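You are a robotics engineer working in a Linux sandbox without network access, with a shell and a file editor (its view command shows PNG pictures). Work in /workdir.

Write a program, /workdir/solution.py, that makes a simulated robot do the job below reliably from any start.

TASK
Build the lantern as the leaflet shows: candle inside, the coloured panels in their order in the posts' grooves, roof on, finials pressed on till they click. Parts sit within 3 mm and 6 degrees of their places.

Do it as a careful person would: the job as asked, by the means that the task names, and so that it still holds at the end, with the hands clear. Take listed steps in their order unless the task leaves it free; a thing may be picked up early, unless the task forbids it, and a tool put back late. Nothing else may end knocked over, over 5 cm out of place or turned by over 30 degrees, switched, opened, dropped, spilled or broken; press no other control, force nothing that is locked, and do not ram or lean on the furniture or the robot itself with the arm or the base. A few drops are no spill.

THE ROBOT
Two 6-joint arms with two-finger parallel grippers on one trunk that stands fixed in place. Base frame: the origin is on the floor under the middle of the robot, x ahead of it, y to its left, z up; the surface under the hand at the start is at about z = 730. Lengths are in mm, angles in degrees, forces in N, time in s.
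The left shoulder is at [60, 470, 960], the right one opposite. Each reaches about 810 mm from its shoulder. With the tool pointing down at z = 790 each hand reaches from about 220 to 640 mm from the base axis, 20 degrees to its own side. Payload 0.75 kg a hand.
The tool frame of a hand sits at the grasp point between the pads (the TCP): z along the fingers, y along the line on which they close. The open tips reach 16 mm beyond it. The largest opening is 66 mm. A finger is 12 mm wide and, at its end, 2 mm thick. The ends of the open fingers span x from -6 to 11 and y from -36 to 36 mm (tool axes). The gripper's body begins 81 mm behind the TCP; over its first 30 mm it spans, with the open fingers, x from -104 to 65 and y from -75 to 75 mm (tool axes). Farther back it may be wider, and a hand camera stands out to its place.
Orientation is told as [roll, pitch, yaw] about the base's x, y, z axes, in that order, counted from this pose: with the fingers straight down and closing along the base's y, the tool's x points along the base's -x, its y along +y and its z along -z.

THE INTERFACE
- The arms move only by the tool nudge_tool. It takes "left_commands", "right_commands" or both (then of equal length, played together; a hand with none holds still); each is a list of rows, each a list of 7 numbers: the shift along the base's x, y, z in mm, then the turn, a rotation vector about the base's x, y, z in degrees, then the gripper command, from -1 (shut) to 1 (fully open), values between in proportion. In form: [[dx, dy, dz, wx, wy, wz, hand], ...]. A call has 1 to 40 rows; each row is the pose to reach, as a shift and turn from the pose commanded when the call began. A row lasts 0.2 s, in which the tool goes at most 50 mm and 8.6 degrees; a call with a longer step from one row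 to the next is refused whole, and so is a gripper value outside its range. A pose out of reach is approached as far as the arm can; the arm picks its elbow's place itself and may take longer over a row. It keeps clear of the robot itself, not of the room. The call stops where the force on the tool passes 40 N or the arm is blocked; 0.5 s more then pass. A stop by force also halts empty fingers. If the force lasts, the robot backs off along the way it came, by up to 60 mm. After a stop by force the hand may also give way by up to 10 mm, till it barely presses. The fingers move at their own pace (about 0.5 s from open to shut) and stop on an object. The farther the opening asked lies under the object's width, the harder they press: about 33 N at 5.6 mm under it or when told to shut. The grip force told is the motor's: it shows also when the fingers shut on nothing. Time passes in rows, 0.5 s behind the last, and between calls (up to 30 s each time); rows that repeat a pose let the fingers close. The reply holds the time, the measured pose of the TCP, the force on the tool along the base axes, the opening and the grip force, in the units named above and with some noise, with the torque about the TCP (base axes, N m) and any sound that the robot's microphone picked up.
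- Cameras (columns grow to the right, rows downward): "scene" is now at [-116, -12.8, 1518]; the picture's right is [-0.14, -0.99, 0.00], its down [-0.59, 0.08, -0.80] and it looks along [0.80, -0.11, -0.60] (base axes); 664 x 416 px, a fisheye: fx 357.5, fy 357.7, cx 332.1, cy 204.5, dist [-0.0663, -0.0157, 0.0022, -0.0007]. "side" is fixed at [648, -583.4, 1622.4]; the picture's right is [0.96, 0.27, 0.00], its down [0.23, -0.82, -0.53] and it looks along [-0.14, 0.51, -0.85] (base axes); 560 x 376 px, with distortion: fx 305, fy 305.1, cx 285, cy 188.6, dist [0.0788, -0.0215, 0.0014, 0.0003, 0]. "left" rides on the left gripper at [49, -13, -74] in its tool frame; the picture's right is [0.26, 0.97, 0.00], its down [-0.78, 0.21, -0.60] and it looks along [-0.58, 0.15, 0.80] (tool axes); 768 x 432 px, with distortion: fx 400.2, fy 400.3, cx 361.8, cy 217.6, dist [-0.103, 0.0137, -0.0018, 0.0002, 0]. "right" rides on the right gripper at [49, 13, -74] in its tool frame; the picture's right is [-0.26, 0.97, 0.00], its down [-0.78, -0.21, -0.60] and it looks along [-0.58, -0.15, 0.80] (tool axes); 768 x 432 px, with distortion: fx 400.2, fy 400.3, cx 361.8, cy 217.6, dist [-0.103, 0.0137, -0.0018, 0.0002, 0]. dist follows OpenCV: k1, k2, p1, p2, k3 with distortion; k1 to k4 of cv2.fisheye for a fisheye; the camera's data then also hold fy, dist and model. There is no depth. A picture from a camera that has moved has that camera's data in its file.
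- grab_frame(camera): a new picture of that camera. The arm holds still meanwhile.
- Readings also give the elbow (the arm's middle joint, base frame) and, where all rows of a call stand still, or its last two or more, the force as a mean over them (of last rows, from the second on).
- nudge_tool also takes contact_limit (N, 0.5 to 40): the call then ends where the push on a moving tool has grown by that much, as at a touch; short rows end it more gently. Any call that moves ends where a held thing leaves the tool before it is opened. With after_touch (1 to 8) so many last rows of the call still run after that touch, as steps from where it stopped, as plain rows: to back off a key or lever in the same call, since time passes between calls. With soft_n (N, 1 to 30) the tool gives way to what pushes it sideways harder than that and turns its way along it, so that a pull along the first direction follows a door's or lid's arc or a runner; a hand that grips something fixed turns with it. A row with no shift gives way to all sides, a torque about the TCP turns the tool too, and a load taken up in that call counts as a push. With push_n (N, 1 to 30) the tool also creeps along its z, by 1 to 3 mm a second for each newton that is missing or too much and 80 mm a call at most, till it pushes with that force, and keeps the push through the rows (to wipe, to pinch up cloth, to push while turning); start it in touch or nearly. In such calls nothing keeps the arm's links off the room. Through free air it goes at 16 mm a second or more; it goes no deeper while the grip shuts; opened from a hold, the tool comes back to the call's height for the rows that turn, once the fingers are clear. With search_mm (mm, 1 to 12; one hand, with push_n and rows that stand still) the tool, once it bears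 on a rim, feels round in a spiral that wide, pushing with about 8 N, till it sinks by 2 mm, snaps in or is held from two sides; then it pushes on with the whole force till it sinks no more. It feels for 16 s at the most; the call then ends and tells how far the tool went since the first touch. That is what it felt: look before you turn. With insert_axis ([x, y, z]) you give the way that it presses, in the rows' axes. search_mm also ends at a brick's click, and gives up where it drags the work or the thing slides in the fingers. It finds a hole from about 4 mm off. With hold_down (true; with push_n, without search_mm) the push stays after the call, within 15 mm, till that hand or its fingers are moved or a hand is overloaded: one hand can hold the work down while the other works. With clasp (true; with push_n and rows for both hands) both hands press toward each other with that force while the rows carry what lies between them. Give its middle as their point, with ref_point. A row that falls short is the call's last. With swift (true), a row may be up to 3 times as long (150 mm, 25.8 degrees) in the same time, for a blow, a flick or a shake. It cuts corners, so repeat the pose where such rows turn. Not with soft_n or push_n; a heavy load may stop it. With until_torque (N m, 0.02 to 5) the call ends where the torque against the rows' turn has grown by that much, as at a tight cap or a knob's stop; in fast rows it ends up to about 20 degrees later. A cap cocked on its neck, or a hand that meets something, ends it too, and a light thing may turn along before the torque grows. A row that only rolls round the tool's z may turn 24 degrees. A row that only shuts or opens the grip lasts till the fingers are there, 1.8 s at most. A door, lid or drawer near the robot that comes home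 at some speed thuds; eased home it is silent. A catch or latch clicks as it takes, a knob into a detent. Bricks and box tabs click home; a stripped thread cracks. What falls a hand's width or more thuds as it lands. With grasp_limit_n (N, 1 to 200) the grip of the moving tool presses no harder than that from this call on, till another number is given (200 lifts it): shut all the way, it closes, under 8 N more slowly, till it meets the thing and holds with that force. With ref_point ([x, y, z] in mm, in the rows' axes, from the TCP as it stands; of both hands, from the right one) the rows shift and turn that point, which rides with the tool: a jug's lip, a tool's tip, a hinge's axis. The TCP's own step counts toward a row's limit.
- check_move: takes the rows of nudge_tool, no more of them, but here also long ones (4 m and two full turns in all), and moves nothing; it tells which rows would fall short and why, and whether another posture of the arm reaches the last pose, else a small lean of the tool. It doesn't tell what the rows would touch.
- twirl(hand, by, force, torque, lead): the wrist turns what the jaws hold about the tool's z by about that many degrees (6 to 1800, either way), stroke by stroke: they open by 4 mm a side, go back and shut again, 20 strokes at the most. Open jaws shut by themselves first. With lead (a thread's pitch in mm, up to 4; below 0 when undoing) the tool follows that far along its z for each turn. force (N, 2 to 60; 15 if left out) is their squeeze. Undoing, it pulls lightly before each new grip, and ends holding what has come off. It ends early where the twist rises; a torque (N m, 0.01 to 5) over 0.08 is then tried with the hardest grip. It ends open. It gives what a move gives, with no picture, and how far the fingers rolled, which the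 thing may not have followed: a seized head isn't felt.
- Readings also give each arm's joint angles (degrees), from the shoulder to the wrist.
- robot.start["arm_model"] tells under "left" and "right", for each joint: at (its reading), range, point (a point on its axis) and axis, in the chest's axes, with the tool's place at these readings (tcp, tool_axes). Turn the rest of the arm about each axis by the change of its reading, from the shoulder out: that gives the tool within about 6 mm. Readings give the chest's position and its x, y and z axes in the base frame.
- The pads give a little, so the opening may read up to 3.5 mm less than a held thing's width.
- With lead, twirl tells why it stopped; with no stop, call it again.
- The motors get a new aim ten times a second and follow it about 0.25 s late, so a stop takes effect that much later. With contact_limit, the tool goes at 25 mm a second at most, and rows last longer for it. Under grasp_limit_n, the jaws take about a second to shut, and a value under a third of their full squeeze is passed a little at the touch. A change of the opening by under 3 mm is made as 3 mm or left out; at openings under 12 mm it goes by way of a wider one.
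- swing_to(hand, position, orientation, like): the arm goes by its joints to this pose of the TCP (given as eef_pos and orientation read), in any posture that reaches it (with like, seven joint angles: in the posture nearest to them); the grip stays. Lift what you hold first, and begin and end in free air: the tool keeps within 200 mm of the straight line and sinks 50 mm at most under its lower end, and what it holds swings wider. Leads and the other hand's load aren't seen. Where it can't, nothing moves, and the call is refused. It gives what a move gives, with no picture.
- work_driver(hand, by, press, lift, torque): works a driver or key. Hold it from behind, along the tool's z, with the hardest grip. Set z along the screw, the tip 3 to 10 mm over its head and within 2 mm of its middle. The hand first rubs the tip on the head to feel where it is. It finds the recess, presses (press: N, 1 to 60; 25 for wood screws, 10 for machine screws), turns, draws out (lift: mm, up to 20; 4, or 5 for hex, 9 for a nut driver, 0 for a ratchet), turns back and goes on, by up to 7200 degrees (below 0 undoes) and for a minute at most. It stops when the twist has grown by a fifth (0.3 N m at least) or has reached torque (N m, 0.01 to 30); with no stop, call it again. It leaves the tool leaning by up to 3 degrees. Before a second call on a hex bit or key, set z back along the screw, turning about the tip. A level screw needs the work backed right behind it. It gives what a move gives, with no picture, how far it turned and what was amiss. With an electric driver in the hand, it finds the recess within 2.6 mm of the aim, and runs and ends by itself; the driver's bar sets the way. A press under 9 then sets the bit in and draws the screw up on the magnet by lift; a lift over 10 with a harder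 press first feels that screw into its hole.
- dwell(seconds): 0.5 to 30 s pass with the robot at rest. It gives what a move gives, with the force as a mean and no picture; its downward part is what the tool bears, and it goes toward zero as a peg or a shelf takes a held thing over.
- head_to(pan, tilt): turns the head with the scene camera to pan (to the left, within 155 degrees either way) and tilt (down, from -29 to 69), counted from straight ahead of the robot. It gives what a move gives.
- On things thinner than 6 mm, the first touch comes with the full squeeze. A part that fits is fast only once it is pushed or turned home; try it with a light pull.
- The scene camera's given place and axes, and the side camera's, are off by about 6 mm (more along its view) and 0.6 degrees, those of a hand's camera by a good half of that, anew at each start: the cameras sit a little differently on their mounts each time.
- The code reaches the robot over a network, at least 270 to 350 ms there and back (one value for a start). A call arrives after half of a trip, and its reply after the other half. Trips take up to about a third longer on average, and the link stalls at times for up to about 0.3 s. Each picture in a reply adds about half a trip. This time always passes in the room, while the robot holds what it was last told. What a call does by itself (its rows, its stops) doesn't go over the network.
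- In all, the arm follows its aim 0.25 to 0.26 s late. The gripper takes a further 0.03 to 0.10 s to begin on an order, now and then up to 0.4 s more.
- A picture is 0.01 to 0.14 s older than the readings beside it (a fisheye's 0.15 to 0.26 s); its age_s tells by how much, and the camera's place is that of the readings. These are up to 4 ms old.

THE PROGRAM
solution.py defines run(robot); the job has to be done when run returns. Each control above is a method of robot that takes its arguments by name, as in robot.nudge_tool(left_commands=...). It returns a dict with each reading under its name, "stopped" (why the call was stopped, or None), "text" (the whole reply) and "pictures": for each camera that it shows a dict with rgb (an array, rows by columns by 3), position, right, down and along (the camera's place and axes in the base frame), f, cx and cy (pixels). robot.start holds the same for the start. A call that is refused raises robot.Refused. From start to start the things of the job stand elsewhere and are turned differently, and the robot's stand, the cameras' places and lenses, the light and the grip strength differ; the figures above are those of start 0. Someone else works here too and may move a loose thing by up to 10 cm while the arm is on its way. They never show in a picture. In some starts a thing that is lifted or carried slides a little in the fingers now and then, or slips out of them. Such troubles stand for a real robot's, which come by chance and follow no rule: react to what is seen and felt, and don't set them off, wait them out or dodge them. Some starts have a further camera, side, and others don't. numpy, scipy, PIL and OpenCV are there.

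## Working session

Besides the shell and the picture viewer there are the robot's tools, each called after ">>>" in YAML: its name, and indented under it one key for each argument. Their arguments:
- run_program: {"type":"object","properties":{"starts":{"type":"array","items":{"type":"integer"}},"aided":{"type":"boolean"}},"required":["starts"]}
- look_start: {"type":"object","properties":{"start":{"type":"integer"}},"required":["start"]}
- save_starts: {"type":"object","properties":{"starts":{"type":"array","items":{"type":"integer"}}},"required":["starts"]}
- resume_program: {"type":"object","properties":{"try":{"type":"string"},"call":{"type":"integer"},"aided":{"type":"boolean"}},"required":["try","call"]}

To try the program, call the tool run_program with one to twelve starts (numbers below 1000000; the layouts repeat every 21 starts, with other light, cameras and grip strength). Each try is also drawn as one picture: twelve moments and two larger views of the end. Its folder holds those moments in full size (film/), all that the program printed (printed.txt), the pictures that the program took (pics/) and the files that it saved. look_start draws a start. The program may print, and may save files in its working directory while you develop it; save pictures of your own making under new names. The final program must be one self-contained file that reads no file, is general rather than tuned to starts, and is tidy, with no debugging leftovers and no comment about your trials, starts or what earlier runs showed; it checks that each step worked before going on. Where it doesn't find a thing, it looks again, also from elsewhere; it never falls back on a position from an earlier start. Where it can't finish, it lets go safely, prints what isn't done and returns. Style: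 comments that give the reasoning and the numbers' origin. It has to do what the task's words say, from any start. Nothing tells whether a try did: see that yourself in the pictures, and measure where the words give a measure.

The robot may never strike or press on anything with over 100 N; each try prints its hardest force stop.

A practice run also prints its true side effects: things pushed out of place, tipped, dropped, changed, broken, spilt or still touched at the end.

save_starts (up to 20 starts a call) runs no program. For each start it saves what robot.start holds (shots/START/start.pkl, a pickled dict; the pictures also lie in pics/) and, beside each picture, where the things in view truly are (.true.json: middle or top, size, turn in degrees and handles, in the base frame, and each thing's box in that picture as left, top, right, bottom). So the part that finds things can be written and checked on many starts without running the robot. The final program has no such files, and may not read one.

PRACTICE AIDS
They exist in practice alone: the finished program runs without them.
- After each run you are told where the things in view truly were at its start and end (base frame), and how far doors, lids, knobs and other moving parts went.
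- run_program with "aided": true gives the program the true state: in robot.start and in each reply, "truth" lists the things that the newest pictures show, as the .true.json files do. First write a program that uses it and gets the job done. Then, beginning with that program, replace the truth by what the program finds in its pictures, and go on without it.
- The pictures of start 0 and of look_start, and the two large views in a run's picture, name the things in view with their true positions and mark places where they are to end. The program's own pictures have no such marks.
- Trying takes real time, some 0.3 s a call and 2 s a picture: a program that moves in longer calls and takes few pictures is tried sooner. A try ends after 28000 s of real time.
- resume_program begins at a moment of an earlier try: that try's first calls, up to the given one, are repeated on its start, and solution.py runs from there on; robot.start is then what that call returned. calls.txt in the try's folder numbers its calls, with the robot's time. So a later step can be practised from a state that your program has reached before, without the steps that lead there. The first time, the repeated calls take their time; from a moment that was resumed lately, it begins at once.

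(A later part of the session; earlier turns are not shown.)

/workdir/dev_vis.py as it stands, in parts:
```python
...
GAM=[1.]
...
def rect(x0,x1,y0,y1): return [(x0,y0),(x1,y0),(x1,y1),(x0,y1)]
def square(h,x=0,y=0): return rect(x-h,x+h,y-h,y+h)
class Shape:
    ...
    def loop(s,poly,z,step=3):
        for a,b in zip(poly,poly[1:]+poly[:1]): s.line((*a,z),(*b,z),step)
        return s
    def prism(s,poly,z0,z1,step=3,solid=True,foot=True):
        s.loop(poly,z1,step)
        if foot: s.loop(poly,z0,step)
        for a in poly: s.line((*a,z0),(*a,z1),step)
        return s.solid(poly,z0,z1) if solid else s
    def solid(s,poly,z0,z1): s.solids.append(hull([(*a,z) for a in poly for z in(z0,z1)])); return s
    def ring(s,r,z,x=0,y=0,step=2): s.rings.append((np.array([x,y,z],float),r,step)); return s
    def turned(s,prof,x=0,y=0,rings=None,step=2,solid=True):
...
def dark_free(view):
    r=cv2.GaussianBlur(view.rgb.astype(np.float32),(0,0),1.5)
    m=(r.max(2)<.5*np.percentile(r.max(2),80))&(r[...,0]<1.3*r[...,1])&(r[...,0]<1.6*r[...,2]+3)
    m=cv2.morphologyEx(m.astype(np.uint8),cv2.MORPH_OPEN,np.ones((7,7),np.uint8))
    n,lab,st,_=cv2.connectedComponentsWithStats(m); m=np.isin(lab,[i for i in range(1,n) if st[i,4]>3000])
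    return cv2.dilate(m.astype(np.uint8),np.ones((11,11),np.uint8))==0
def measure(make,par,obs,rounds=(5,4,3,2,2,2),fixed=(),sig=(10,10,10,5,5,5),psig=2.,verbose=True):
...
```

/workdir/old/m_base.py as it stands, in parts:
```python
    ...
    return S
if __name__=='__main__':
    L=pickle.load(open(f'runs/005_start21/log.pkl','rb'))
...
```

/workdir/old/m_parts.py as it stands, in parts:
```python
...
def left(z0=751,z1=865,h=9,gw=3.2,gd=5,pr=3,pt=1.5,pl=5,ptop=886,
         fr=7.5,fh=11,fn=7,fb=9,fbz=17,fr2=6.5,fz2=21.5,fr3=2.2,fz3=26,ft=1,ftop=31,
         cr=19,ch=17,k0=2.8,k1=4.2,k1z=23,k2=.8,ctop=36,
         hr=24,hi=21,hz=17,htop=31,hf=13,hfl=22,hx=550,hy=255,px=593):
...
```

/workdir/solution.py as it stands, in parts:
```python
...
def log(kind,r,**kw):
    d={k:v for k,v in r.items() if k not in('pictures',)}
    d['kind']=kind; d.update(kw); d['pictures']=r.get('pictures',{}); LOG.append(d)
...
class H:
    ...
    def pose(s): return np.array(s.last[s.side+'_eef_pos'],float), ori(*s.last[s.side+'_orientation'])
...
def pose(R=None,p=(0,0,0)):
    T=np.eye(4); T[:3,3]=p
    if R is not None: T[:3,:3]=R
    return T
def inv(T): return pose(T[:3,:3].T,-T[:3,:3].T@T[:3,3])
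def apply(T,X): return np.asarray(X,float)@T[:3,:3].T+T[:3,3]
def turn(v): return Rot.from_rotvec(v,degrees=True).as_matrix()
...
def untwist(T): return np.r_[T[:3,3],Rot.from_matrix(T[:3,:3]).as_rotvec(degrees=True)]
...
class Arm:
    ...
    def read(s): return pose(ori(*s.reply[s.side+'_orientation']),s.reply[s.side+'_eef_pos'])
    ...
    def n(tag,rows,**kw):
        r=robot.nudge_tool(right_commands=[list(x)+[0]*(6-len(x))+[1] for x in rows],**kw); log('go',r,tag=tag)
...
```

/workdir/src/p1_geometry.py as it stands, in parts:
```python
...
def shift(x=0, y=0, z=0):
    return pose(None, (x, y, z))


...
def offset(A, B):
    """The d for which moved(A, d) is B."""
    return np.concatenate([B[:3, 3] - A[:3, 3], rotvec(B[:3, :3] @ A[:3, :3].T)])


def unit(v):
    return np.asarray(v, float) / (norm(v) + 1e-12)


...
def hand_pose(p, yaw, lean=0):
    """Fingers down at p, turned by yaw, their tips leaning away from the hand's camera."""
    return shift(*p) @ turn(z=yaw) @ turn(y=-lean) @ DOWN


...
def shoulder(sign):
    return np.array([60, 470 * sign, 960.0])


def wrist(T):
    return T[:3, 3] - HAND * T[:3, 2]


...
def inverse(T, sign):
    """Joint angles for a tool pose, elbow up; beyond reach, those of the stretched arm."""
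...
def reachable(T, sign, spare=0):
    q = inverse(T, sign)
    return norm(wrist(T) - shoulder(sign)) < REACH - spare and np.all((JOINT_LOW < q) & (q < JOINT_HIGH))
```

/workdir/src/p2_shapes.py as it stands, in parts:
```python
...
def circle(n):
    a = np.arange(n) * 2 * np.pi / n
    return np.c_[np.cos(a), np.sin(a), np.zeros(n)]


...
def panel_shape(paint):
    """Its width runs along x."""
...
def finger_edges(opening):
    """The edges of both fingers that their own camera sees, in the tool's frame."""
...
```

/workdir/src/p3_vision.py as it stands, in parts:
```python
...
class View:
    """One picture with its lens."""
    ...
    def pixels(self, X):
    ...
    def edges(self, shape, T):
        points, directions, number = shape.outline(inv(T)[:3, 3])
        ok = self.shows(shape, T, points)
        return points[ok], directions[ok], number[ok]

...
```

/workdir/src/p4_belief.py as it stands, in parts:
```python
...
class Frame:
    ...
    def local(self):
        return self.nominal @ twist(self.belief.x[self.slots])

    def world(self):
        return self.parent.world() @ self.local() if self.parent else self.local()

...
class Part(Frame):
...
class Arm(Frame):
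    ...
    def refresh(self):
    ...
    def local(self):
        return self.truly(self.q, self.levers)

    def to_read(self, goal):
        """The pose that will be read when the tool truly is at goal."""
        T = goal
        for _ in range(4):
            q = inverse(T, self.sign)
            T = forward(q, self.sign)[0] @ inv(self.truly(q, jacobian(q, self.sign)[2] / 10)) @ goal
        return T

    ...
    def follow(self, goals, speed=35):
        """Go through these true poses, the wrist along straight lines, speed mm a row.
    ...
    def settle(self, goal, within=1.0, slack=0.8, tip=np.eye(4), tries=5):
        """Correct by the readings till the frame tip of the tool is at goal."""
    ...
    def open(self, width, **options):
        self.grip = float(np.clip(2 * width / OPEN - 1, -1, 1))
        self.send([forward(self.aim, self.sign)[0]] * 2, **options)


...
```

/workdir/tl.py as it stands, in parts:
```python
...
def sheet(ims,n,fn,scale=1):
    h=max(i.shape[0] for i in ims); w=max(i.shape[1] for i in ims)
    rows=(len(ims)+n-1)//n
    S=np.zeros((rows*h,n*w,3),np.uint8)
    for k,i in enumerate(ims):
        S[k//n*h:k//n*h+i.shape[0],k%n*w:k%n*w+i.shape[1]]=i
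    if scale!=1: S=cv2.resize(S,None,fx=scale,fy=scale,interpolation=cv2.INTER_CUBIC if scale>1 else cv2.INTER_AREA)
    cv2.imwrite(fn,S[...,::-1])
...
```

```bash
cd /workdir && cat > dev.py <<'E'
# ===== development hooks (not part of the final program) =====
import pickle, time, traceback
np.set_printoptions(suppress=True, linewidth=200, precision=2)
DEV = dict(calls=[], pics=[], marks=[], truth={}, n=0)
def strip(r): return {k: v for k, v in r.items() if k not in ('pictures', 'text', 'arm_model')}
class Recorder:
    def __init__(s, robot):
        s._r = robot; s.start = robot.start; s.Refused = robot.Refused; s.note(robot.start)
    def note(s, r):
        if r.get('truth'): DEV['truth'] = r['truth']
    def __getattr__(s, name):
        def call(**kw):
            DEV['n'] += 1
            r = getattr(s._r, name)(**kw); s.note(r)
            DEV['calls'].append(dict(n=DEV['n'], name=name, kw=kw, r=strip(r)))
            if name == 'grab_frame': DEV['raw'] = r['pictures'][kw['camera']]; DEV['rawtruth'] = r.get('truth')
            extra = [l for l in r['text'].split('\n') if not l.startswith(('time', 'left', 'right', 'chest', 'head')) and name != 'grab_frame' and 'truth' not in l[:12]]
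            if extra or r.get('stopped'): print('   [call %d]' % DEV['n'], r.get('stopped'), ' | '.join(extra)[:300])
            return r
        return call
class _Pk(pickle.Pickler):
    def persistent_id(s, o):
        if isinstance(o, Recorder) or o is DEV.get('robot'): return 'robot'
        if isinstance(o, np.ndarray) and o.ndim == 3 and o.dtype == np.uint8: return 'rgb'
        if isinstance(o, Shape): return ('shape', DEV['shapes'].get(id(o)))
class _Un(pickle.Unpickler):
    def persistent_load(s, k):
        if k == 'robot': return s.robot
        if k == 'rgb': return None
        return None if k[1] is None else eval(k[1])
    def find_class(s, m, n): return globals()[n] if n in globals() and not m.startswith(('numpy', 'builtins', 'collections')) else super().find_class(m, n)
DEV['shapes'] = {}; DEV['keep'] = []
for _n in [n for n in list(globals()) if n.endswith('_shape') and n != 'hand_shape']:
    def _w(*a, _f=globals()[_n], _n=_n):
        s = _f(*a); DEV['shapes'][id(s)] = '%s(*%r)' % (_n, a); DEV['keep'].append(s); return s
    globals()[_n] = _w
def freeze(rig):
    import io; f = io.BytesIO(); _Pk(f).dump(rig); return f.getvalue()
def thaw(b, robot=None):
    import io; u = _Un(io.BytesIO(b)); u.robot = robot; return u.load()
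def _hook():
    picture, see, match0 = Rig.picture, Rig.see, match
    def picture2(self, *a, **k):
        v = picture(self, *a, **k); raw = DEV['raw']
        v.log = dict(n=DEV['n'], state=freeze(self), png=cv2.imencode('.png', raw['rgb'])[1], meta={k: x for k, x in raw.items() if k != 'rgb'}, fits=[], truth=DEV.get('rawtruth'),
                     cam=[n for n, c in (('left', self.left.camera), ('right', self.right.camera)) if c is v.camera] or ['scene'])
        DEV['pics'].append(v.log); return v
    def match2(view, shape, expected, spread, *a, **k):
        t = time.process_time(); r = match0(view, shape, expected, spread, *a, **k)
        DEV['last'] = dict(expected=expected, spread=spread, T=r[0], info=r[1], found=r[2], surprise=r[3], more=r[4:], dt=time.process_time() - t,
            uv0=view.pixels(apply(expected, view.edges(shape, expected)[0])).astype(np.float32), uv=view.pixels(apply(r[0], view.edges(shape, r[0])[0])).astype(np.float32))
        return r
    def see2(self, view, frame, *a, **k):
        DEV['last'] = None; r = see(self, view, frame, *a, **k); d = DEV['last']; name = getattr(frame, 'name', 'fingers')
        if d and hasattr(view, 'log'): view.log['fits'].append(dict(d, name=name, ok=r))
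        if DEV.get('quiet'): return r
        if d: print('   pic %d %s: %s found %.2f surprise %.1f n %d move %s %s %.1fs' % (len(DEV['pics']) - 1, name, r, d['found'], d['surprise'], len(d['uv']), untwist(inv(d['expected']) @ d['T']).round(1), np.round(d['more'], 2), d['dt']))
        else: print('   pic %d %s: not in view' % (len(DEV['pics']) - 1, name))
        return r
    Rig.picture, Rig.see = picture2, see2; globals()['match'] = match2
_hook()
def mark(rig, text):
    DEV['marks'].append(dict(n=DEV['n'], text=text, state=freeze(rig))); print('== call %d t %.0f: %s' % (DEV['n'], rig.reply['time'], text))
def resume(robot, folder, n):
    m = [m for m in pickle.load(open('/workdir/runs/%s/log.pkl' % folder, 'rb'))['marks'] if m['n'] == n][-1]
    rig = thaw(m['state'], robot); DEV['n'] = n; rig.reply = robot.start
    for arm in rig.arms: arm.refresh()
    return rig
def run(robot):
    t = time.process_time()
    try: main(Recorder(robot))
    except Exception: traceback.print_exc(limit=-6, file=__import__('sys').stdout)
    pickle.dump({k: DEV[k] for k in ('calls', 'pics', 'marks')}, open('log.pkl', 'wb')); print('cpu %.0f s, %d pictures' % (time.process_time() - t, len(DEV['pics'])))
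def true_pose(t):
    foot = t['foot_top_z'][0] + (TENON if 'post' in t['name'] else 0)
    return shift(*t['centre'][:2], foot) @ turn(z=t['yaw'])
E
cat > build.sh <<'E'
#!/bin/bash
# build.sh [main.py]: with a main file a development build, else the final one
cd /workdir; if [ -n "$1" ]; then cat src/p*.py dev.py $1 > solution.py; else cat src/p*.py > solution.py; fi
python3 -c "import solution" && (cat src/p*.py dev.py > lib.py)
E
chmod +x build.sh
cat > show.py <<'E'
"show.py run i j k ... [-b x0,y0,x1,y1] [-k scale] [-n cols] [-r raw]"
import sys,glob,pickle,numpy as np,cv2
from tl import sheet
def load(run): return pickle.load(open(glob.glob(f'/workdir/runs/{run}*/log.pkl')[0],'rb'))
def rgb(p): return cv2.imdecode(p['png'],1)
def draw(p,i='',k=1,box=None,raw=False,gamma=.7,exp=True):
    im=rgb(p); h,w=im.shape[:2]; hand=p['cam'][0]!='scene'
    f=(lambda uv:[w-1,h-1]-uv) if hand else (lambda uv:uv)
    if hand: im=im[::-1,::-1]
    if box=='auto':
        U=np.vstack([f(d['uv']) for d in p['fits'] if d['name']!='fingers']); box=(*np.maximum(U.min(0)-20,0).astype(int),*np.minimum(U.max(0)+20,[w,h]).astype(int))
    box=box or (0,0,w,h)
    im=cv2.resize((255*(im[box[1]:box[3],box[0]:box[2]]/255.)**gamma).astype(np.uint8),None,fx=k,fy=k,interpolation=cv2.INTER_CUBIC if k>=1 else cv2.INTER_AREA)
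    for d in [] if raw else p['fits']:
        for key,c in ([('uv0',(0,120,255))] if exp and not d['ok'] else [])+[('uv',(0,255,0) if d['ok'] else (255,0,0))]:
            for u,v in (f(d[key])-box[:2]+.5)*k: cv2.circle(im,(int(u*16),int(v*16)),10,c,-1,cv2.LINE_AA,4)
    cv2.putText(im,f"{i} c{p['n']} {p['cam'][0]}",(4,14),0,.5,(0,255,255)); return im
if __name__=='__main__':
    import argparse; a=argparse.ArgumentParser(); a.add_argument('run'); a.add_argument('i',nargs='+',type=int); a.add_argument('-b'); a.add_argument('-k',type=float,default=1); a.add_argument('-n',type=int,default=2); a.add_argument('-r',action='store_true'); a.add_argument('-o',default='a'); a=a.parse_args()
    P=load(a.run)['pics']; box=a.b if a.b in(None,'auto') else tuple(map(int,a.b.split(',')))
    sheet([draw(P[i],i,a.k,box,a.r) for i in a.i],min(a.n,len(a.i)),f'/workdir/v/{a.o}.png')
E
cat > x1.py <<'E'
def viewpoint(arm, target, yaw, lean, distance, angle=27):
    T = hand_pose((0, 0, 0), yaw, lean); eye = arm.camera.local()[:3, 3]
    ray = unit((-np.sin(angle * DEG), -eye[1] / 100, np.cos(angle * DEG)))
    return shift(*(np.array(target) - apply(T, eye + distance * ray))) @ T
def go(arm, *goals, within=1.5, settle=True, speed=35):
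    for g in goals:
        if not reachable(arm.to_read(g), arm.sign): print('NOT REACHABLE', g[:3, 3], norm(wrist(arm.to_read(g)) - shoulder(arm.sign)), inverse(arm.to_read(g), arm.sign))
    arm.follow(goals, speed); e0 = offset(arm.world(), goals[-1]); n = DEV['n']
    if settle: arm.settle(goals[-1], within); print('  go', arm.side, goals[-1][:3, 3].round(), 'first', e0.round(1), 'then', offset(arm.world(), goals[-1]).round(1), DEV['n'] - n)
def main(robot):
    rig = Rig(robot); L, R = rig.arms; S = {'lantern base': base_shape, 'candle holder': holder_shape, 'battery candle': candle_shape, 'grooved post': post_shape, 'domed roof': roof_shape, 'brass finial': finial_shape}
    for t in DEV['truth']:
        sh = S[t['name']]() if t['name'] in S else panel_shape(dict(red=RED, green=GREEN, blue=BLUE, yellow=BRASS)[t['name'].split()[0]])
        p = Part(rig.belief, t['name'].split()[-1] + '%d' % t['centre'][1], sh); T = true_pose(t)
        if 'base' in t['name']: T = shift(*T[:3, 3]) @ turn(z=(t['yaw'] + 45) % 90 - 45)
        p.put(None, T, (2, 2, 1, .3, .3, 2) if 'panel' not in t['name'] else (2, 2, 1, 2, .3, 2)); p.known = True; rig.parts.append(p)
    named = lambda k: [p for p in rig.parts if p.name.startswith(k)]
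    base = named('base')[0]; at = lambda f, *p: apply(f.world(), p or (0, 0, 0))
    def look(arm, *parts, fingers=False):
        v = rig.picture(arm)
        if fingers: rig.see(v, arm, finger_edges(arm.opening))
        return [rig.see(v, p) for p in parts]
    go(L, hand_pose((330, 280, 1000), 0), settle=False)
    for k, (yaw, lean, d) in enumerate(((20, 10, 280), (40, 15, 210), (5, 20, 190))):
        go(R, viewpoint(R, at(base, 0, 0, 22), yaw, lean, d), settle=False); look(R, base, fingers=k < 2)
    G = hand_pose(at(base, 0, 0, 22 + 8), 36, 25); R.open(0)
    go(R, shift(z=50) @ G); go(R, G); mark(rig, 'in hole')
    x, y, z = G[:3, 3]
    go(R, hand_pose((330, y, z), 36, 10), settle=False, speed=12); go(R, hand_pose((330, y, z), 36, 10))
    go(R, hand_pose((330, 0, z), 36, 10), settle=False, speed=12); go(R, hand_pose((330, -5, z), 36, 10))
    base.put(None, shift(*R.world()[:2, 3], TABLE) @ pose(base.world()[:3, :3]), (10, 10, .5, .2, .2, 5))
    go(R, shift(z=60) @ R.world(), settle=False); R.open(66)
    for yaw, lean, d in (40, 10, 260), (0, 10, 200), (80, 20, 200):
        go(R, viewpoint(R, at(base, 0, 0, 22), yaw, lean, d), settle=False); look(R, base)
    park = hand_pose((300, -280, 950), 60); go(R, park, settle=False)
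    for k, (yaw, lean, d) in enumerate(((-40, 10, 280), (0, 10, 210), (-80, 20, 200))):
        go(L, viewpoint(L, at(base, 0, 0, 22), yaw, lean, d), settle=False); look(L, base, fingers=k < 2)
    posts = sorted(named('post'), key=lambda p: -at(p)[1]); post = posts[2]
    go(L, hand_pose((400, 130, 950), 0, 20), settle=False)
    for yaw, lean, d in (0, 20, 260), (-20, 25, 200):
        go(L, viewpoint(L, at(post, 0, 0, 70), yaw, lean, d), settle=False); look(L, *posts, *named('finial'))
    G = post.world() @ hand_pose((0, 0, 85), 0, 25); L.open(45)
    go(L, G @ shift(z=-45)); look(L, post, *posts[1::2])
    G = post.world() @ hand_pose((0, 0, 85), 0, 25); go(L, G, within=.8); mark(rig, 'at post')
    held = inv(L.world()) @ post.world(); L.open(0); print('opening', L.opening, rig.reply['left_finger_force']); post.put(L, held, (1.5, 1.5, 1.5, 1.5, 2, 1)); look(L, post)
    go(L, shift(z=25) @ L.world(), settle=False, speed=8); go(L, shift(-60, 0, 20) @ L.world(), settle=False)
    slot = base.world() @ shift(-50, -50, 22)
    go(L, shift(z=60) @ slot @ inv(post.local())); mark(rig, 'hover'); look(L, post, base)
    for yaw, lean, d, h in (90, 35, 260, 70), (60, 35, 260, 70), (120, 35, 260, 70), (90, 55, 280, 130), (130, 55, 280, 130), (50, 55, 300, 130), (90, 40, 200, 60):
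        go(R, viewpoint(R, slot[:3, 3] + (0, 0, h), yaw, lean, d), settle=False); look(R, base, post)
    mark(rig, 'end')
E
./build.sh x1.py
```

```text
(no output)
```

>>> run_program:
  starts: [0]
  aided: true

```text
start 0: the program ran to its end; ended at 5 s after 3 calls; force stops 0; side effects: none; picture: runs/010_start0/film.png
truly, at the start (base frame, mm): lantern base middle [564.0, -75.0, 741.0], turned -90.0 degrees; candle holder middle [498.0, 263.0, 751.0], turned -90.0 degrees; battery candle middle [498.0, 193.0, 754.0], turned -90.0 degrees; grooved post middle [593.0, 253.0, 812.0], turned -90.0 degrees; red panel middle [558.0, -277.0, 792.0], turned -90.0 degrees; grooved post middle [593.0, 193.0, 812.0], turned 0.0 degrees; yellow panel middle [470.0, -277.0, 792.0], turned -90.0 degrees; grooved post middle [593.0, 133.0, 812.0], turned 0.0 degrees; green panel middle [602.0, -277.0, 792.0], turned -90.0 degrees; grooved post middle [593.0, 73.0, 812.0], turned -90.0 degrees; blue panel middle [514.0, -277.0, 792.0], turned -90.0 degrees; domed roof middle [538.0, -417.0, 766.0], turned -90.0 degrees; brass finial middle [473.0, 123.0, 751.0], turned -90.0 degrees; brass finial middle [473.0, 68.0, 751.0], turned -90.0 degrees; brass finial middle [525.0, 123.0, 751.0], turned -90.0 degrees; brass finial middle [525.0, 68.0, 751.0], turned -90.0 degrees
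truly, at the end (base frame, mm): lantern base middle [564.0, -75.0, 741.0], turned -90.0 degrees; candle holder middle [498.0, 263.0, 751.0], turned -90.0 degrees; battery candle middle [498.0, 193.0, 754.0], turned -90.0 degrees; grooved post middle [593.0, 253.0, 812.0], turned -90.0 degrees; red panel middle [558.0, -277.0, 792.0], turned -90.0 degrees; grooved post middle [593.0, 193.0, 812.0], turned 0.0 degrees; yellow panel middle [470.0, -277.0, 792.0], turned -90.0 degrees; grooved post middle [593.0, 133.0, 812.0], turned 0.0 degrees; green panel middle [602.0, -277.0, 792.0], turned -90.0 degrees; grooved post middle [593.0, 73.0, 812.0], turned -90.0 degrees; blue panel middle [514.0, -277.0, 792.0], turned -90.0 degrees; domed roof middle [538.0, -417.0, 766.0], turned -90.0 degrees; brass finial middle [473.0, 123.0, 751.0], turned -90.0 degrees; brass finial middle [473.0, 68.0, 751.0], turned -90.0 degrees; brass finial middle [525.0, 123.0, 751.0], turned -90.0 degrees; brass finial middle [525.0, 68.0, 751.0], turned -90.0 degrees
Traceback (most recent call last):
  File "solution.py", line 822, in run
    try: main(Recorder(robot))
         ~~~~^^^^^^^^^^^^^^^^^
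  File "solution.py", line 852, in main
    go(R, viewpoint(R, at(base, 0, 0, 22), yaw, lean, d), settle=False); look(R, base, fingers=k < 2)
                                                                         ~~~~^^^^^^^^^^^^^^^^^^^^^^^^
  File "solution.py", line 847, in look
    v = rig.picture(arm)
  File "solution.py", line 796, in picture2
    v.log = dict(n=DEV['n'], state=freeze(self), png=cv2.imencode('.png', raw['rgb'])[1], meta={k: x for k, x in raw.items() if k != 'rgb'}, fits=[], truth=DEV.get('rawtruth'),
                                   ~~~~~~^^^^^^
  File "solution.py", line 789, in freeze
    import io; f = io.BytesIO(); _Pk(f).dump(rig); return f.getvalue()
                                 ~~~~~~~~~~~^^^^^
_pickle.PicklingError: Can't pickle <class '<run_path>.Rig'>: import of module '<run_path>' failed
cpu 0 s, 0 pictures
```

```bash
cd /workdir && python3 - <<'E'
s=open('dev.py').read()
s=s.replace("""        if isinstance(o, Shape): return""","""        if isinstance(o, type) and globals().get(o.__name__) is o and o.__module__ == Rig.__module__: return ('class', o.__name__)
        if isinstance(o, Shape): return""")
open('dev.py','w').write(s)
E
./build.sh x1.py
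```

```text
(no output)
```

>>> run_program:
  starts: [0]
  aided: true

```text
start 0: the program ran to its end; ended at 128 s after 79 calls; force stops 0; side effects: lantern post2 is still touched; picture: runs/011_start0/film.png
truly, at the start (base frame, mm): lantern base middle [564.0, -75.0, 741.0], turned -90.0 degrees; candle holder middle [498.0, 263.0, 751.0], turned -90.0 degrees; battery candle middle [498.0, 193.0, 754.0], turned -90.0 degrees; grooved post middle [593.0, 253.0, 812.0], turned -90.0 degrees; red panel middle [558.0, -277.0, 792.0], turned -90.0 degrees; grooved post middle [593.0, 193.0, 812.0], turned 0.0 degrees; yellow panel middle [470.0, -277.0, 792.0], turned -90.0 degrees; grooved post middle [593.0, 133.0, 812.0], turned 0.0 degrees; green panel middle [602.0, -277.0, 792.0], turned -90.0 degrees; grooved post middle [593.0, 73.0, 812.0], turned -90.0 degrees; blue panel middle [514.0, -277.0, 792.0], turned -90.0 degrees; domed roof middle [538.0, -417.0, 766.0], turned -90.0 degrees; brass finial middle [473.0, 123.0, 751.0], turned -90.0 degrees; brass finial middle [473.0, 68.0, 751.0], turned -90.0 degrees; brass finial middle [525.0, 123.0, 751.0], turned -90.0 degrees; brass finial middle [525.0, 68.0, 751.0], turned -90.0 degrees
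truly, at the end (base frame, mm): lantern base middle [328.0, -10.0, 741.0], turned -92.0 degrees; candle holder middle [498.0, 263.0, 751.0], turned -90.0 degrees; battery candle middle [498.0, 193.0, 754.0], turned -90.0 degrees; grooved post middle [593.0, 253.0, 812.0], turned -90.0 degrees; red panel middle [558.0, -277.0, 792.0], turned -90.0 degrees; grooved post middle [593.0, 193.0, 812.0], turned 0.0 degrees; yellow panel middle [470.0, -277.0, 792.0], turned -90.0 degrees; grooved post middle [279.0, -58.0, 872.0], turned -5.0 degrees; green panel middle [602.0, -277.0, 792.0], turned -90.0 degrees; grooved post middle [593.0, 73.0, 812.0], turned -90.0 degrees; blue panel middle [514.0, -277.0, 792.0], turned -90.0 degrees; domed roof middle [538.0, -417.0, 766.0], turned -90.0 degrees; brass finial middle [473.0, 123.0, 751.0], turned -90.0 degrees; brass finial middle [473.0, 68.0, 751.0], turned -90.0 degrees; brass finial middle [525.0, 123.0, 751.0], turned -90.0 degrees; brass finial middle [525.0, 68.0, 751.0], turned -90.0 degrees
 -0.2] [] 0.0s
   pic 10 post73: True found 0.84 surprise 2.1 n 196 move [-0.1  0.4 -0.7 -0.2  0.1  0.1] [] 0.0s
   pic 10 finial123: not in view
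   pic 10 finial68: not in view
   pic 10 finial123: not in view
   pic 10 finial68: not in view
  go left [574. 133. 878.] first [ 1.5 -0.5 -3.4 -0.   0.5 -0.3] then [ 0.2  1.1  0.8 -0.1  0.4 -0.3] 1
   pic 11 post133: True found 0.92 surprise 1.2 n 185 move [ 0.2 -0.2  0.8 -0.  -0.2 -0.1] [] 0.1s
   pic 11 post193: True found 0.81 surprise 1.5 n 128 move [-0.5  0.1  0.  -0.   0.2  0. ] [] 0.1s
   pic 11 post73: True found 0.98 surprise 2.1 n 74 move [-0.   0.1 -0.2 -0.  -0.  -0.5] [] 0.0s
  go left [593. 133. 837.] first [ 0.4 -1.6 -0.  -0.3  0.2 -0.1] then [-0.5 -0.2 -0.1 -0.1  0.4  0. ] 1
== call 55 t 90: at post
opening 17.0 33.5
   pic 12 post133: True found 0.94 surprise 3.1 n 96 move [1.2 1.5 0.5 0.6 0.2 2.7] [] 0.2s
  go left [275. -57. 896.] first [-0.3 -0.  -5.4  0.1  0.6 -0.1] then [-0.3  0.  -0.2 -0.1  0.6  0.2] 4
== call 64 t 103: hover
   pic 13 post133: True found 0.84 surprise 2.6 n 97 move [-0.  -0.1  0.  -0.  -0.1  0.1] [] 0.0s
   pic 13 base-75: True found 0.98 surprise 1.4 n 166 move [ 0.8  1.  -0.5  0.3 -0.  -0.1] [] 0.1s
   pic 14 base-75: True found 0.89 surprise 0.8 n 607 move [-0.3 -1.  -0.8 -0.2  0.1  0.1] [] 0.2s
   pic 14 post133: True found 0.48 surprise 3.0 n 103 move [-0.4  0.1 -0.8  0.1 -0.3 -0.1] [] 0.0s
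   pic 15 base-75: True found 0.93 surprise 1.2 n 585 move [ 1.  -0.2 -1.   0.   0.  -0.1] [] 0.2s
   pic 15 post133: True found 0.63 surprise 1.2 n 101 move [ 0.2 -0.   0.1 -0.  -0.  -0. ] [] 0.0s
   pic 16 base-75: True found 0.93 surprise 1.2 n 455 move [ 0.3  0.3 -0.7  0.1 -0.1 -0. ] [] 0.2s
   pic 16 post133: False found 0.82 surprise 6.4 n 241 move [-0.1 -1.   1.2  0.1 -0.3 -0.1] [] 0.0s
   pic 17 base-75: True found 0.92 surprise 1.7 n 279 move [-0.8 -1.  -0.  -0.2  0.1  0.2] [] 0.2s
   pic 17 post133: True found 0.63 surprise 1.3 n 112 move [-0.2 -0.1 -0.  -0.  -0.1 -0.2] [] 0.0s
   pic 18 base-75: True found 0.89 surprise 1.1 n 210 move [ 0.6  0.2 -0.4 -0.  -0.2 -0.1] [] 0.1s
   pic 18 post133: True found 0.90 surprise 3.6 n 236 move [-0.2 -1.   0.4  0.1 -0.2 -0.1] [] 0.0s
   pic 19 base-75: True found 0.98 surprise 1.7 n 203 move [ 0.   1.   0.  -0.1 -0.1  0.2] [] 0.2s
   pic 19 post133: True found 0.68 surprise 0.7 n 102 move [ 0.   0.1 -0.1 -0.  -0.1 -0.1] [] 0.0s
   pic 20 base-75: not in view
   pic 20 post133: not in view
== call 79 t 128: end
cpu 7 s, 21 pictures
```

```bash
cd /workdir && head -42 runs/011_start0/printed.txt | cut -c1-150; python3 show.py 011 12 13 14 16 18 20
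```

```text
   pic 0 fingers: True found 0.96 surprise 1.6 n 120 move [ 1.1 -2.6 -3.6  0.1  0.2  0.1] [] 0.2s
   pic 0 base-75: True found 0.96 surprise 0.8 n 563 move [ 4.1 -1.4  1.7 -0.  -1.  -2. ] [] 0.3s
   pic 1 fingers: True found 0.97 surprise 0.5 n 120 move [-0.  -0.  -0.  -0.   0.1  0. ] [] 0.0s
   pic 1 base-75: True found 0.97 surprise 0.9 n 411 move [-0.5  1.2  0.2  0.1  0.2  0.1] [] 0.2s
   pic 2 base-75: True found 0.76 surprise 0.5 n 363 move [-0.2  0.2  0.4  0.1  0.   0. ] [] 0.2s
  go right [564. -75. 810.] first [ 0.5  0.7  1.6 -0.5 -0.5 -0.2] then [ 0.5  0.1  1.3 -0.6 -0.5 -0.1] 1
  go right [564. -75. 760.] first [ 0.1 -0.5 -3.4  0.  -0.2 -0.3] then [ 0.8  0.1  0.8 -0.   0.  -0.4] 4
== call 15 t 22: in hole
  go right [330. -75. 760.] first [-1.8 -2.  -5.4 -0.6  0.5 -0.1] then [-2.8 -1.2 -2.8 -0.5  0.6  0.1] 5
  go right [330.  -5. 760.] first [ 4.2  0.5  4.   0.6 -0.8  0.2] then [-0.1  5.8  3.5  1.3 -0.5  0.5] 5
   pic 3 base-75: True found 0.86 surprise 0.9 n 538 move [-2.5  2.2  0.7 -0.   0.2 -2.2] [] 0.4s
   pic 4 base-75: True found 0.83 surprise 0.9 n 369 move [ 0.1 -0.2 -0.2  0.1 -0.2  0.1] [] 0.2s
   pic 5 base-75: True found 0.89 surprise 0.5 n 355 move [-0.7  0.2 -0.2  0.   0.1  0.1] [] 0.2s
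   pic 6 fingers: True found 1.00 surprise 1.2 n 120 move [-2.9  1.2 -1.2  0.   0.1 -0.1] [] 0.2s
   pic 6 base-75: True found 0.87 surprise 1.0 n 579 move [ 3.2 -0.3 -0.7  1.2 -0.8 -3. ] [] 0.2s
   pic 7 fingers: True found 1.00 surprise 0.2 n 120 move [-0. -0. -0. -0.  0. -0.] [] 0.0s
   pic 7 base-75: True found 0.93 surprise 1.1 n 402 move [ 0.6  0.1 -0.2  0.  -0.3 -0.1] [] 0.2s
   pic 8 base-75: True found 0.92 surprise 1.1 n 369 move [-0.4 -0.6  0.4 -0.1 -0.1  0.1] [] 0.2s
   pic 9 post253: True found 0.96 surprise 0.7 n 158 move [ 1.   1.5 -0.4 -0.  -0.1 -1.1] [] 0.2s
   pic 9 post193: True found 0.90 surprise 1.4 n 228 move [-0.1 -0.9  0.4 -0.2  0.4 -0.3] [] 0.1s
   pic 9 post133: True found 0.92 surprise 0.9 n 229 move [-0.5 -0.8  0.8  0.1  0.1  0.3] [] 0.1s
   pic 9 post73: True found 0.86 surprise 1.5 n 229 move [ 0.7 -1.1  1.4  0.2  0.  -0.6] [] 0.1s
   pic 9 finial123: not in view
   pic 9 finial68: not in view
   pic 9 finial123: True found 0.69 surprise 0.2 n 16 move [ 0.2  0.2  0.  -0.   0.   0. ] [] 0.0s
   pic 9 finial68: not in view
   pic 10 post253: True found 0.87 surprise 1.3 n 246 move [ 0.7 -0.7  1.2 -0.2 -0.1  0.2] [] 0.2s
   pic 10 post193: True found 0.94 surprise 1.4 n 138 move [-0.4 -0.2  0.5  0.2 -0.2  0.2] [] 0.0s
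   pic 10 post133: True found 0.84 surprise 1.8 n 317 move [-0.1 -0.1  0.1 -0.1  0.3 -0.2] [] 0.0s
   pic 10 post73: True found 0.84 surprise 2.1 n 196 move [-0.1  0.4 -0.7 -0.2  0.1  0.1] [] 0.0s
   pic 10 finial123: not in view
   pic 10 finial68: not in view
   pic 10 finial123: not in view
   pic 10 finial68: not in view
  go left [574. 133. 878.] first [ 1.5 -0.5 -3.4 -0.   0.5 -0.3] then [ 0.2  1.1  0.8 -0.1  0.4 -0.3] 1
   pic 11 post133: True found 0.92 surprise 1.2 n 185 move [ 0.2 -0.2  0.8 -0.  -0.2 -0.1] [] 0.1s
   pic 11 post193: True found 0.81 surprise 1.5 n 128 move [-0.5  0.1  0.  -0.   0.2  0. ] [] 0.1s
   pic 11 post73: True found 0.98 surprise 2.1 n 74 move [-0.   0.1 -0.2 -0.  -0.  -0.5] [] 0.0s
  go left [593. 133. 837.] first [ 0.4 -1.6 -0.  -0.3  0.2 -0.1] then [-0.5 -0.2 -0.1 -0.1  0.4  0. ] 1
== call 55 t 90: at post
opening 17.0 33.5
   pic 12 post133: True found 0.94 surprise 3.1 n 96 move [1.2 1.5 0.5 0.6 0.2 2.7] [] 0.2s
```

View /workdir/v/a.png

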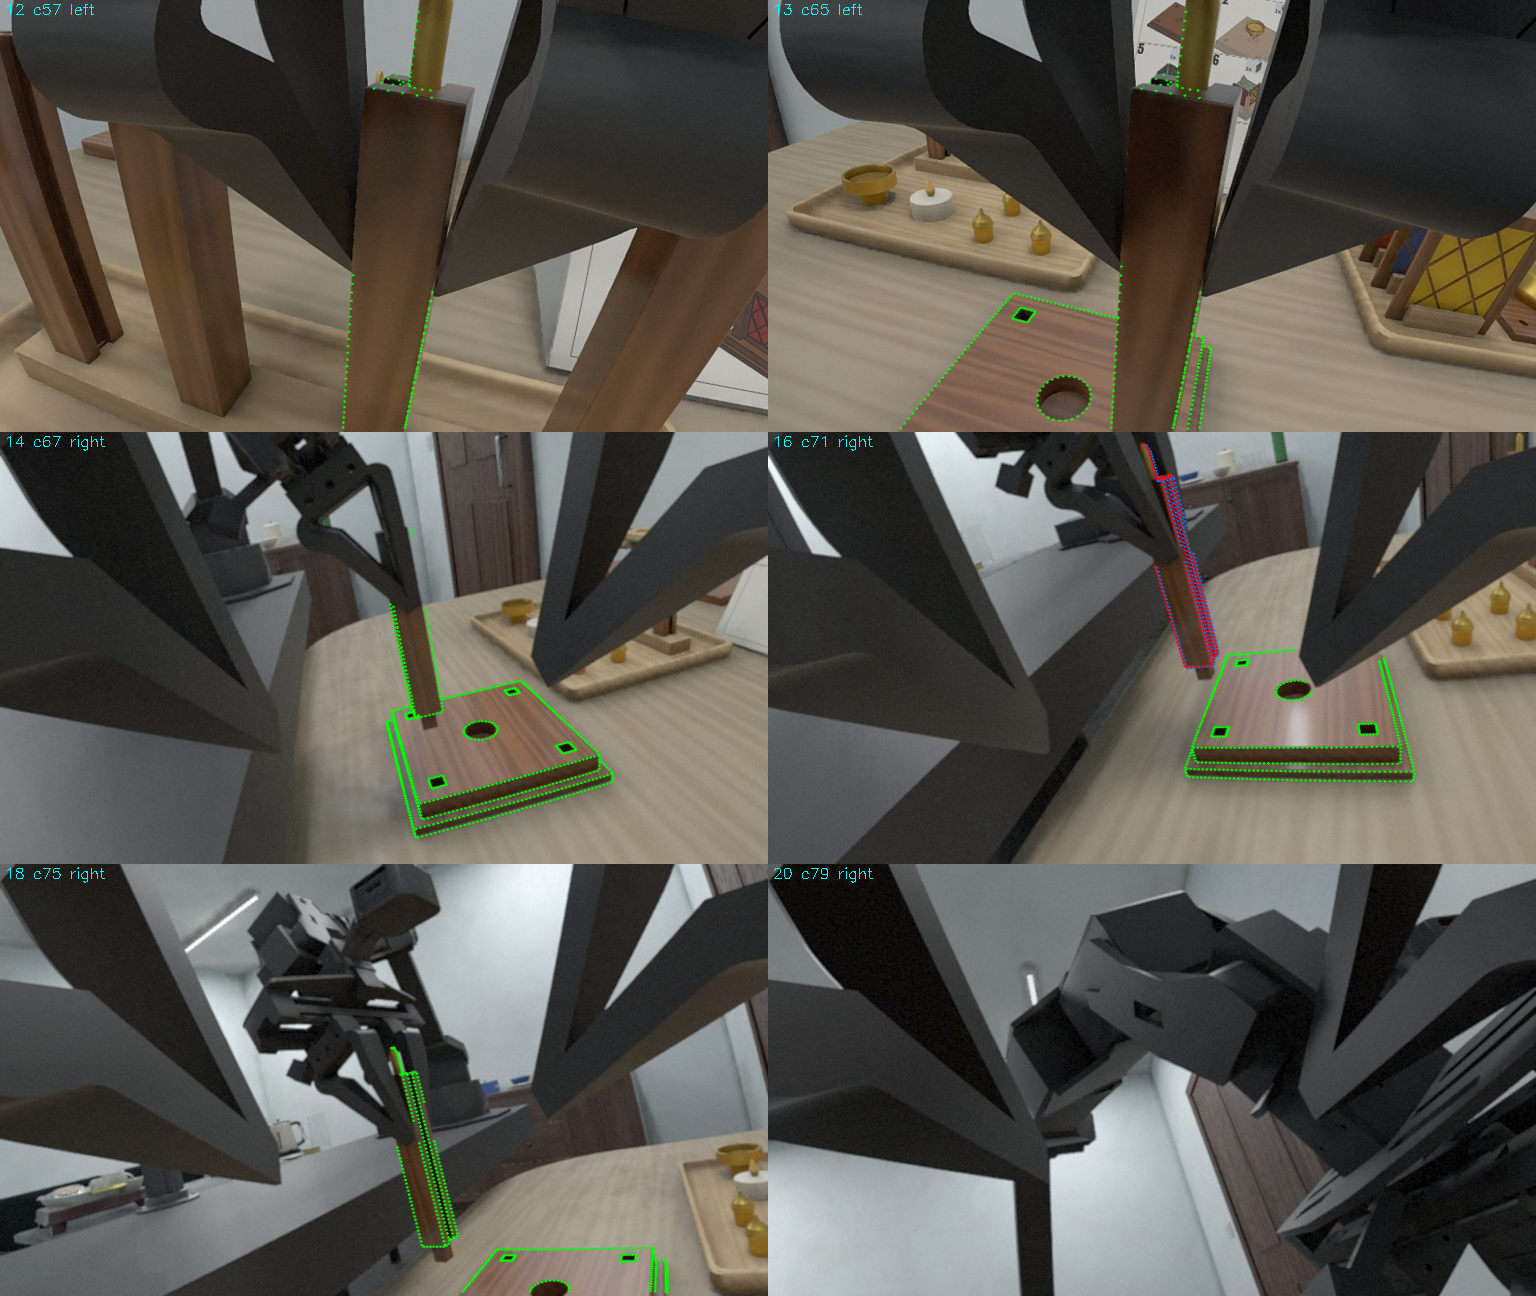

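```bash
cd /workdir && cat > q.py <<'E'
from lib import *
import show
from tl import sheet
D=show.load('011')
for c in D['calls'][-4:]:
    if c['name']=='nudge_tool': print(c['n'],len(c['kw']['right_commands']),np.array(c['kw']['right_commands'][-1]).round(),c['r']['right_eef_pos'],c['r']['right_orientation'],c['r']['right_joint angles'],c['r']['stopped'],c['r']['left_eef_pos'])
ims=[]
for i in (14,15,16,17,18,19):
    p=D['pics'][i]; d=p['fits'][1]; v=View(dict(p['meta'],rgb=show.rgb(p))); u=(np.array([767,431])-v.pixels(apply(d['T'],[0,0,-3]))).astype(int); u[1]=min(u[1],400)
    ims.append(show.draw(p,i,8,(u[0]-30,u[1]-30,u[0]+30,u[1]+30),raw=True,gamma=.6))
sheet(ims,3,'v/a.png')
E
python3 q.py; tail -12 runs/011_start0/printed.txt | grep -v pic
```

```text
76 16 [-268.   16.   14.   -0.   -0.  -77.    1.] [167.6, -180.1, 925.0] [3.6, -54.6, 65.8] [68.9, -22.1, 0.0, 159.3, 174.7, 11.9, -173.0] None [279.9, -57.8, 896.8]
78 12 [-17. 202. 115.  43.  -8.  35.   1.] [166.3, -77.2, 1000.9] [34.7, -81.6, 49.4] [66.1, -5.1, 0.0, 148.0, 155.4, 48.3, -160.6] None [281.8, -56.4, 897.0]
== call 79 t 128: end
```

View /workdir/v/a.png

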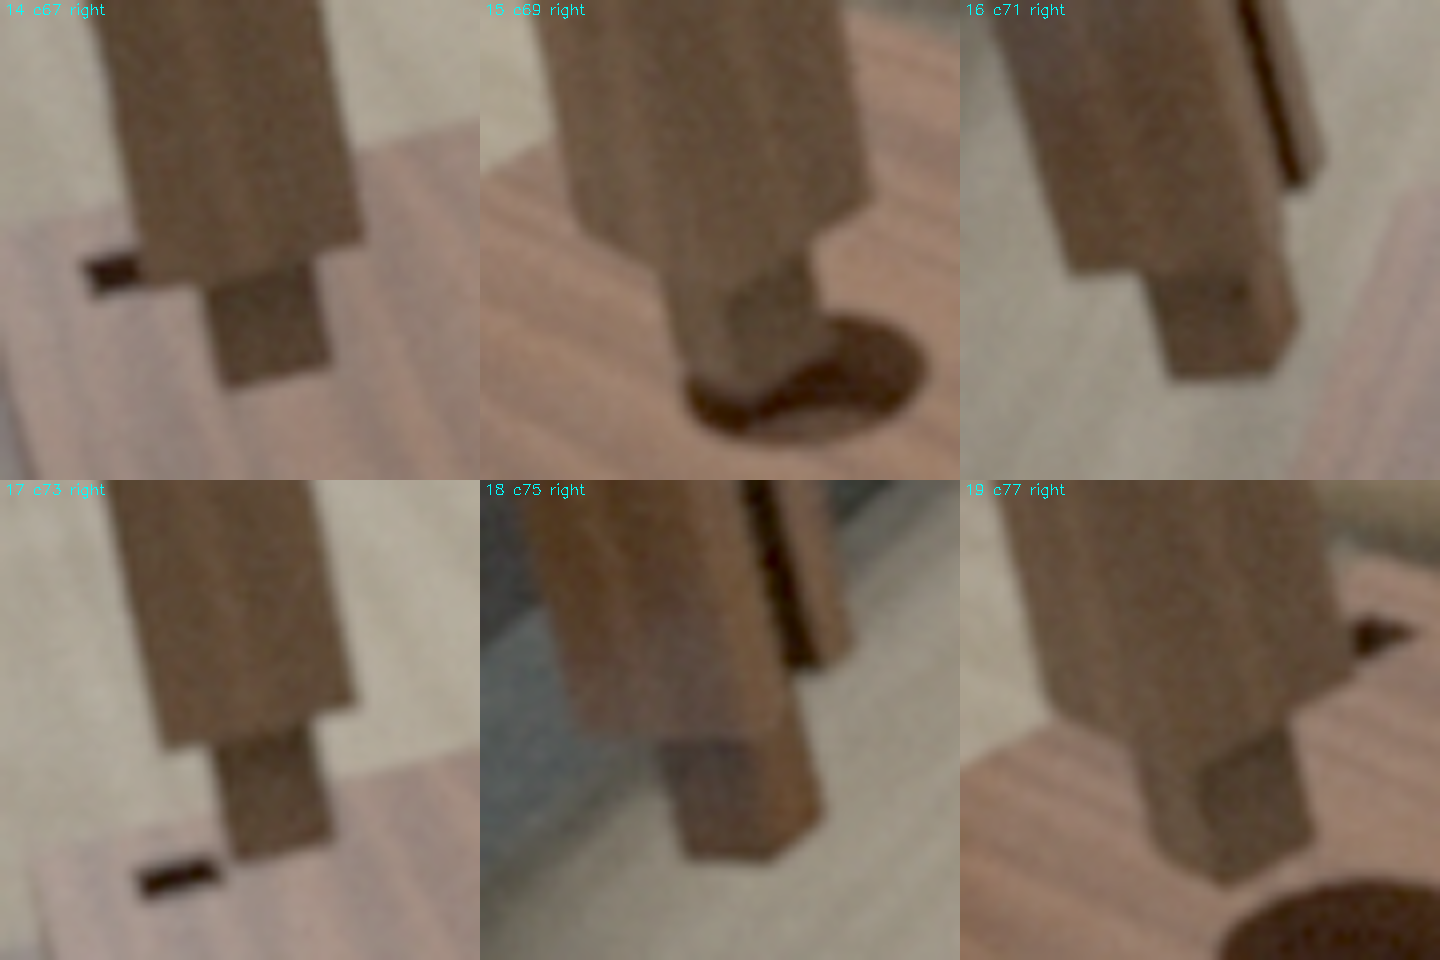

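```bash
cd /workdir && cat > q.py <<'E'
from lib import *
import show
from tl import sheet
D=show.load('011'); ims=[]
for i in (14,17,18,19):
    p=D['pics'][i]; rig=thaw(p['state']); v=View(dict(p['meta'],rgb=show.rgb(p)))
    post=[q for q in rig.parts if q.name=='post133'][0]; T=p['fits'][1]['T']@inv(post.local())
    k=2.2; box=(180,0,580,300); im=show.draw(p,i,k,box,raw=True,gamma=.5)
    px=lambda X:tuple(((np.array([767,431])-v.pixels(apply(T,X))-box[:2]+.5)*k).astype(int))
    y=-9 if i in(14,17) else 0
    for x in range(-120,81,20):
        for z in range(-200,21,20):
            cv2.circle(im,px([x,y,z]),2,(0,255,0) if x and z else (255,255,0),-1)
            if (x%40==0 and z%40==0): cv2.putText(im,f'{x},{z}',px([x,y,z]),0,.35,(255,255,0))
    ims.append(im)
sheet(ims,2,'v/a.png')
import dev_vis as dv
dv.GAM[0]=2.2
def post(t=4.5,tz=13,h=9,gw=2.9,gd=4.5,top=114.5,pr=3,tx=0):
    g=gw; d=h-gd; S=dv.Shape().prism([(-h,-h),(h,-h),(h,-g),(d,-g),(d,g),(h,g),(h,h),(g,h),(g,d),(-g,d),(-g,h),(-h,h)],0,top,2,solid=False)
    for r in(dv.rect(-h,d,-h,d),dv.rect(-h,h,-h,-g),dv.rect(-h,-g,-h,h),dv.rect(g,h,g,h)): S.solid(r,0,top)
    return S.prism(dv.square(t,tx,tx),-tz,0,1).turned([(pr,top),(pr,130),(1.4,134)],rings=(0,2),step=1.5)
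obs=[]
for i in range(14,20):
    p=D['pics'][i]; v=dv.View(dict(p['meta'],rgb=show.rgb(p))); obs.append([v,p['fits'][1]['T'],dv.dark_free(v)])
dv.measure(post,dict(t=4.5,tz=13,h=9,gw=2.9,gd=4.5,top=114.5,pr=3,tx=0),obs,fixed=['top'],rounds=(3,2,2,2),sig=(.7,.7,.7,.5,.5,1.5))
def base(A=74,a=67.2,h=8,c=50,s=5.5,r=14,H=22):
    S=dv.Shape().prism(dv.square(A),0,h,5).prism(dv.square(a),h,H,4).ring(r,H)
    for x in(-c,c):
        for y in(-c,c): S.loop(dv.square(s,x,y),H,2)
    return S
obs=[]
for i in (0,1,2,3,4,5,6,7,8,14,15,16):
    p=D['pics'][i]; v=dv.View(dict(p['meta'],rgb=show.rgb(p))); obs.append([v,[f for f in p['fits'] if 'base' in f['name']][0]['T'],dv.dark_free(v)])
dv.measure(base,dict(A=74,a=67.2,h=8,c=50,s=5.5,r=14,H=22),obs,fixed=['c'],rounds=(3,2,2,2))
E
python3 q.py
```

```text
{'t': 4.87, 'tz': 13.02, 'h': 8.95, 'gw': 3.31, 'gd': 4.52, 'top': 114.5, 'pr': 3.0, 'tx': 0.05} med res 0.14
{'A': 73.81, 'a': 66.85, 'h': 6.99, 'c': 50.0, 's': 5.61, 'r': 13.92, 'H': 21.12} med res 0.14
```

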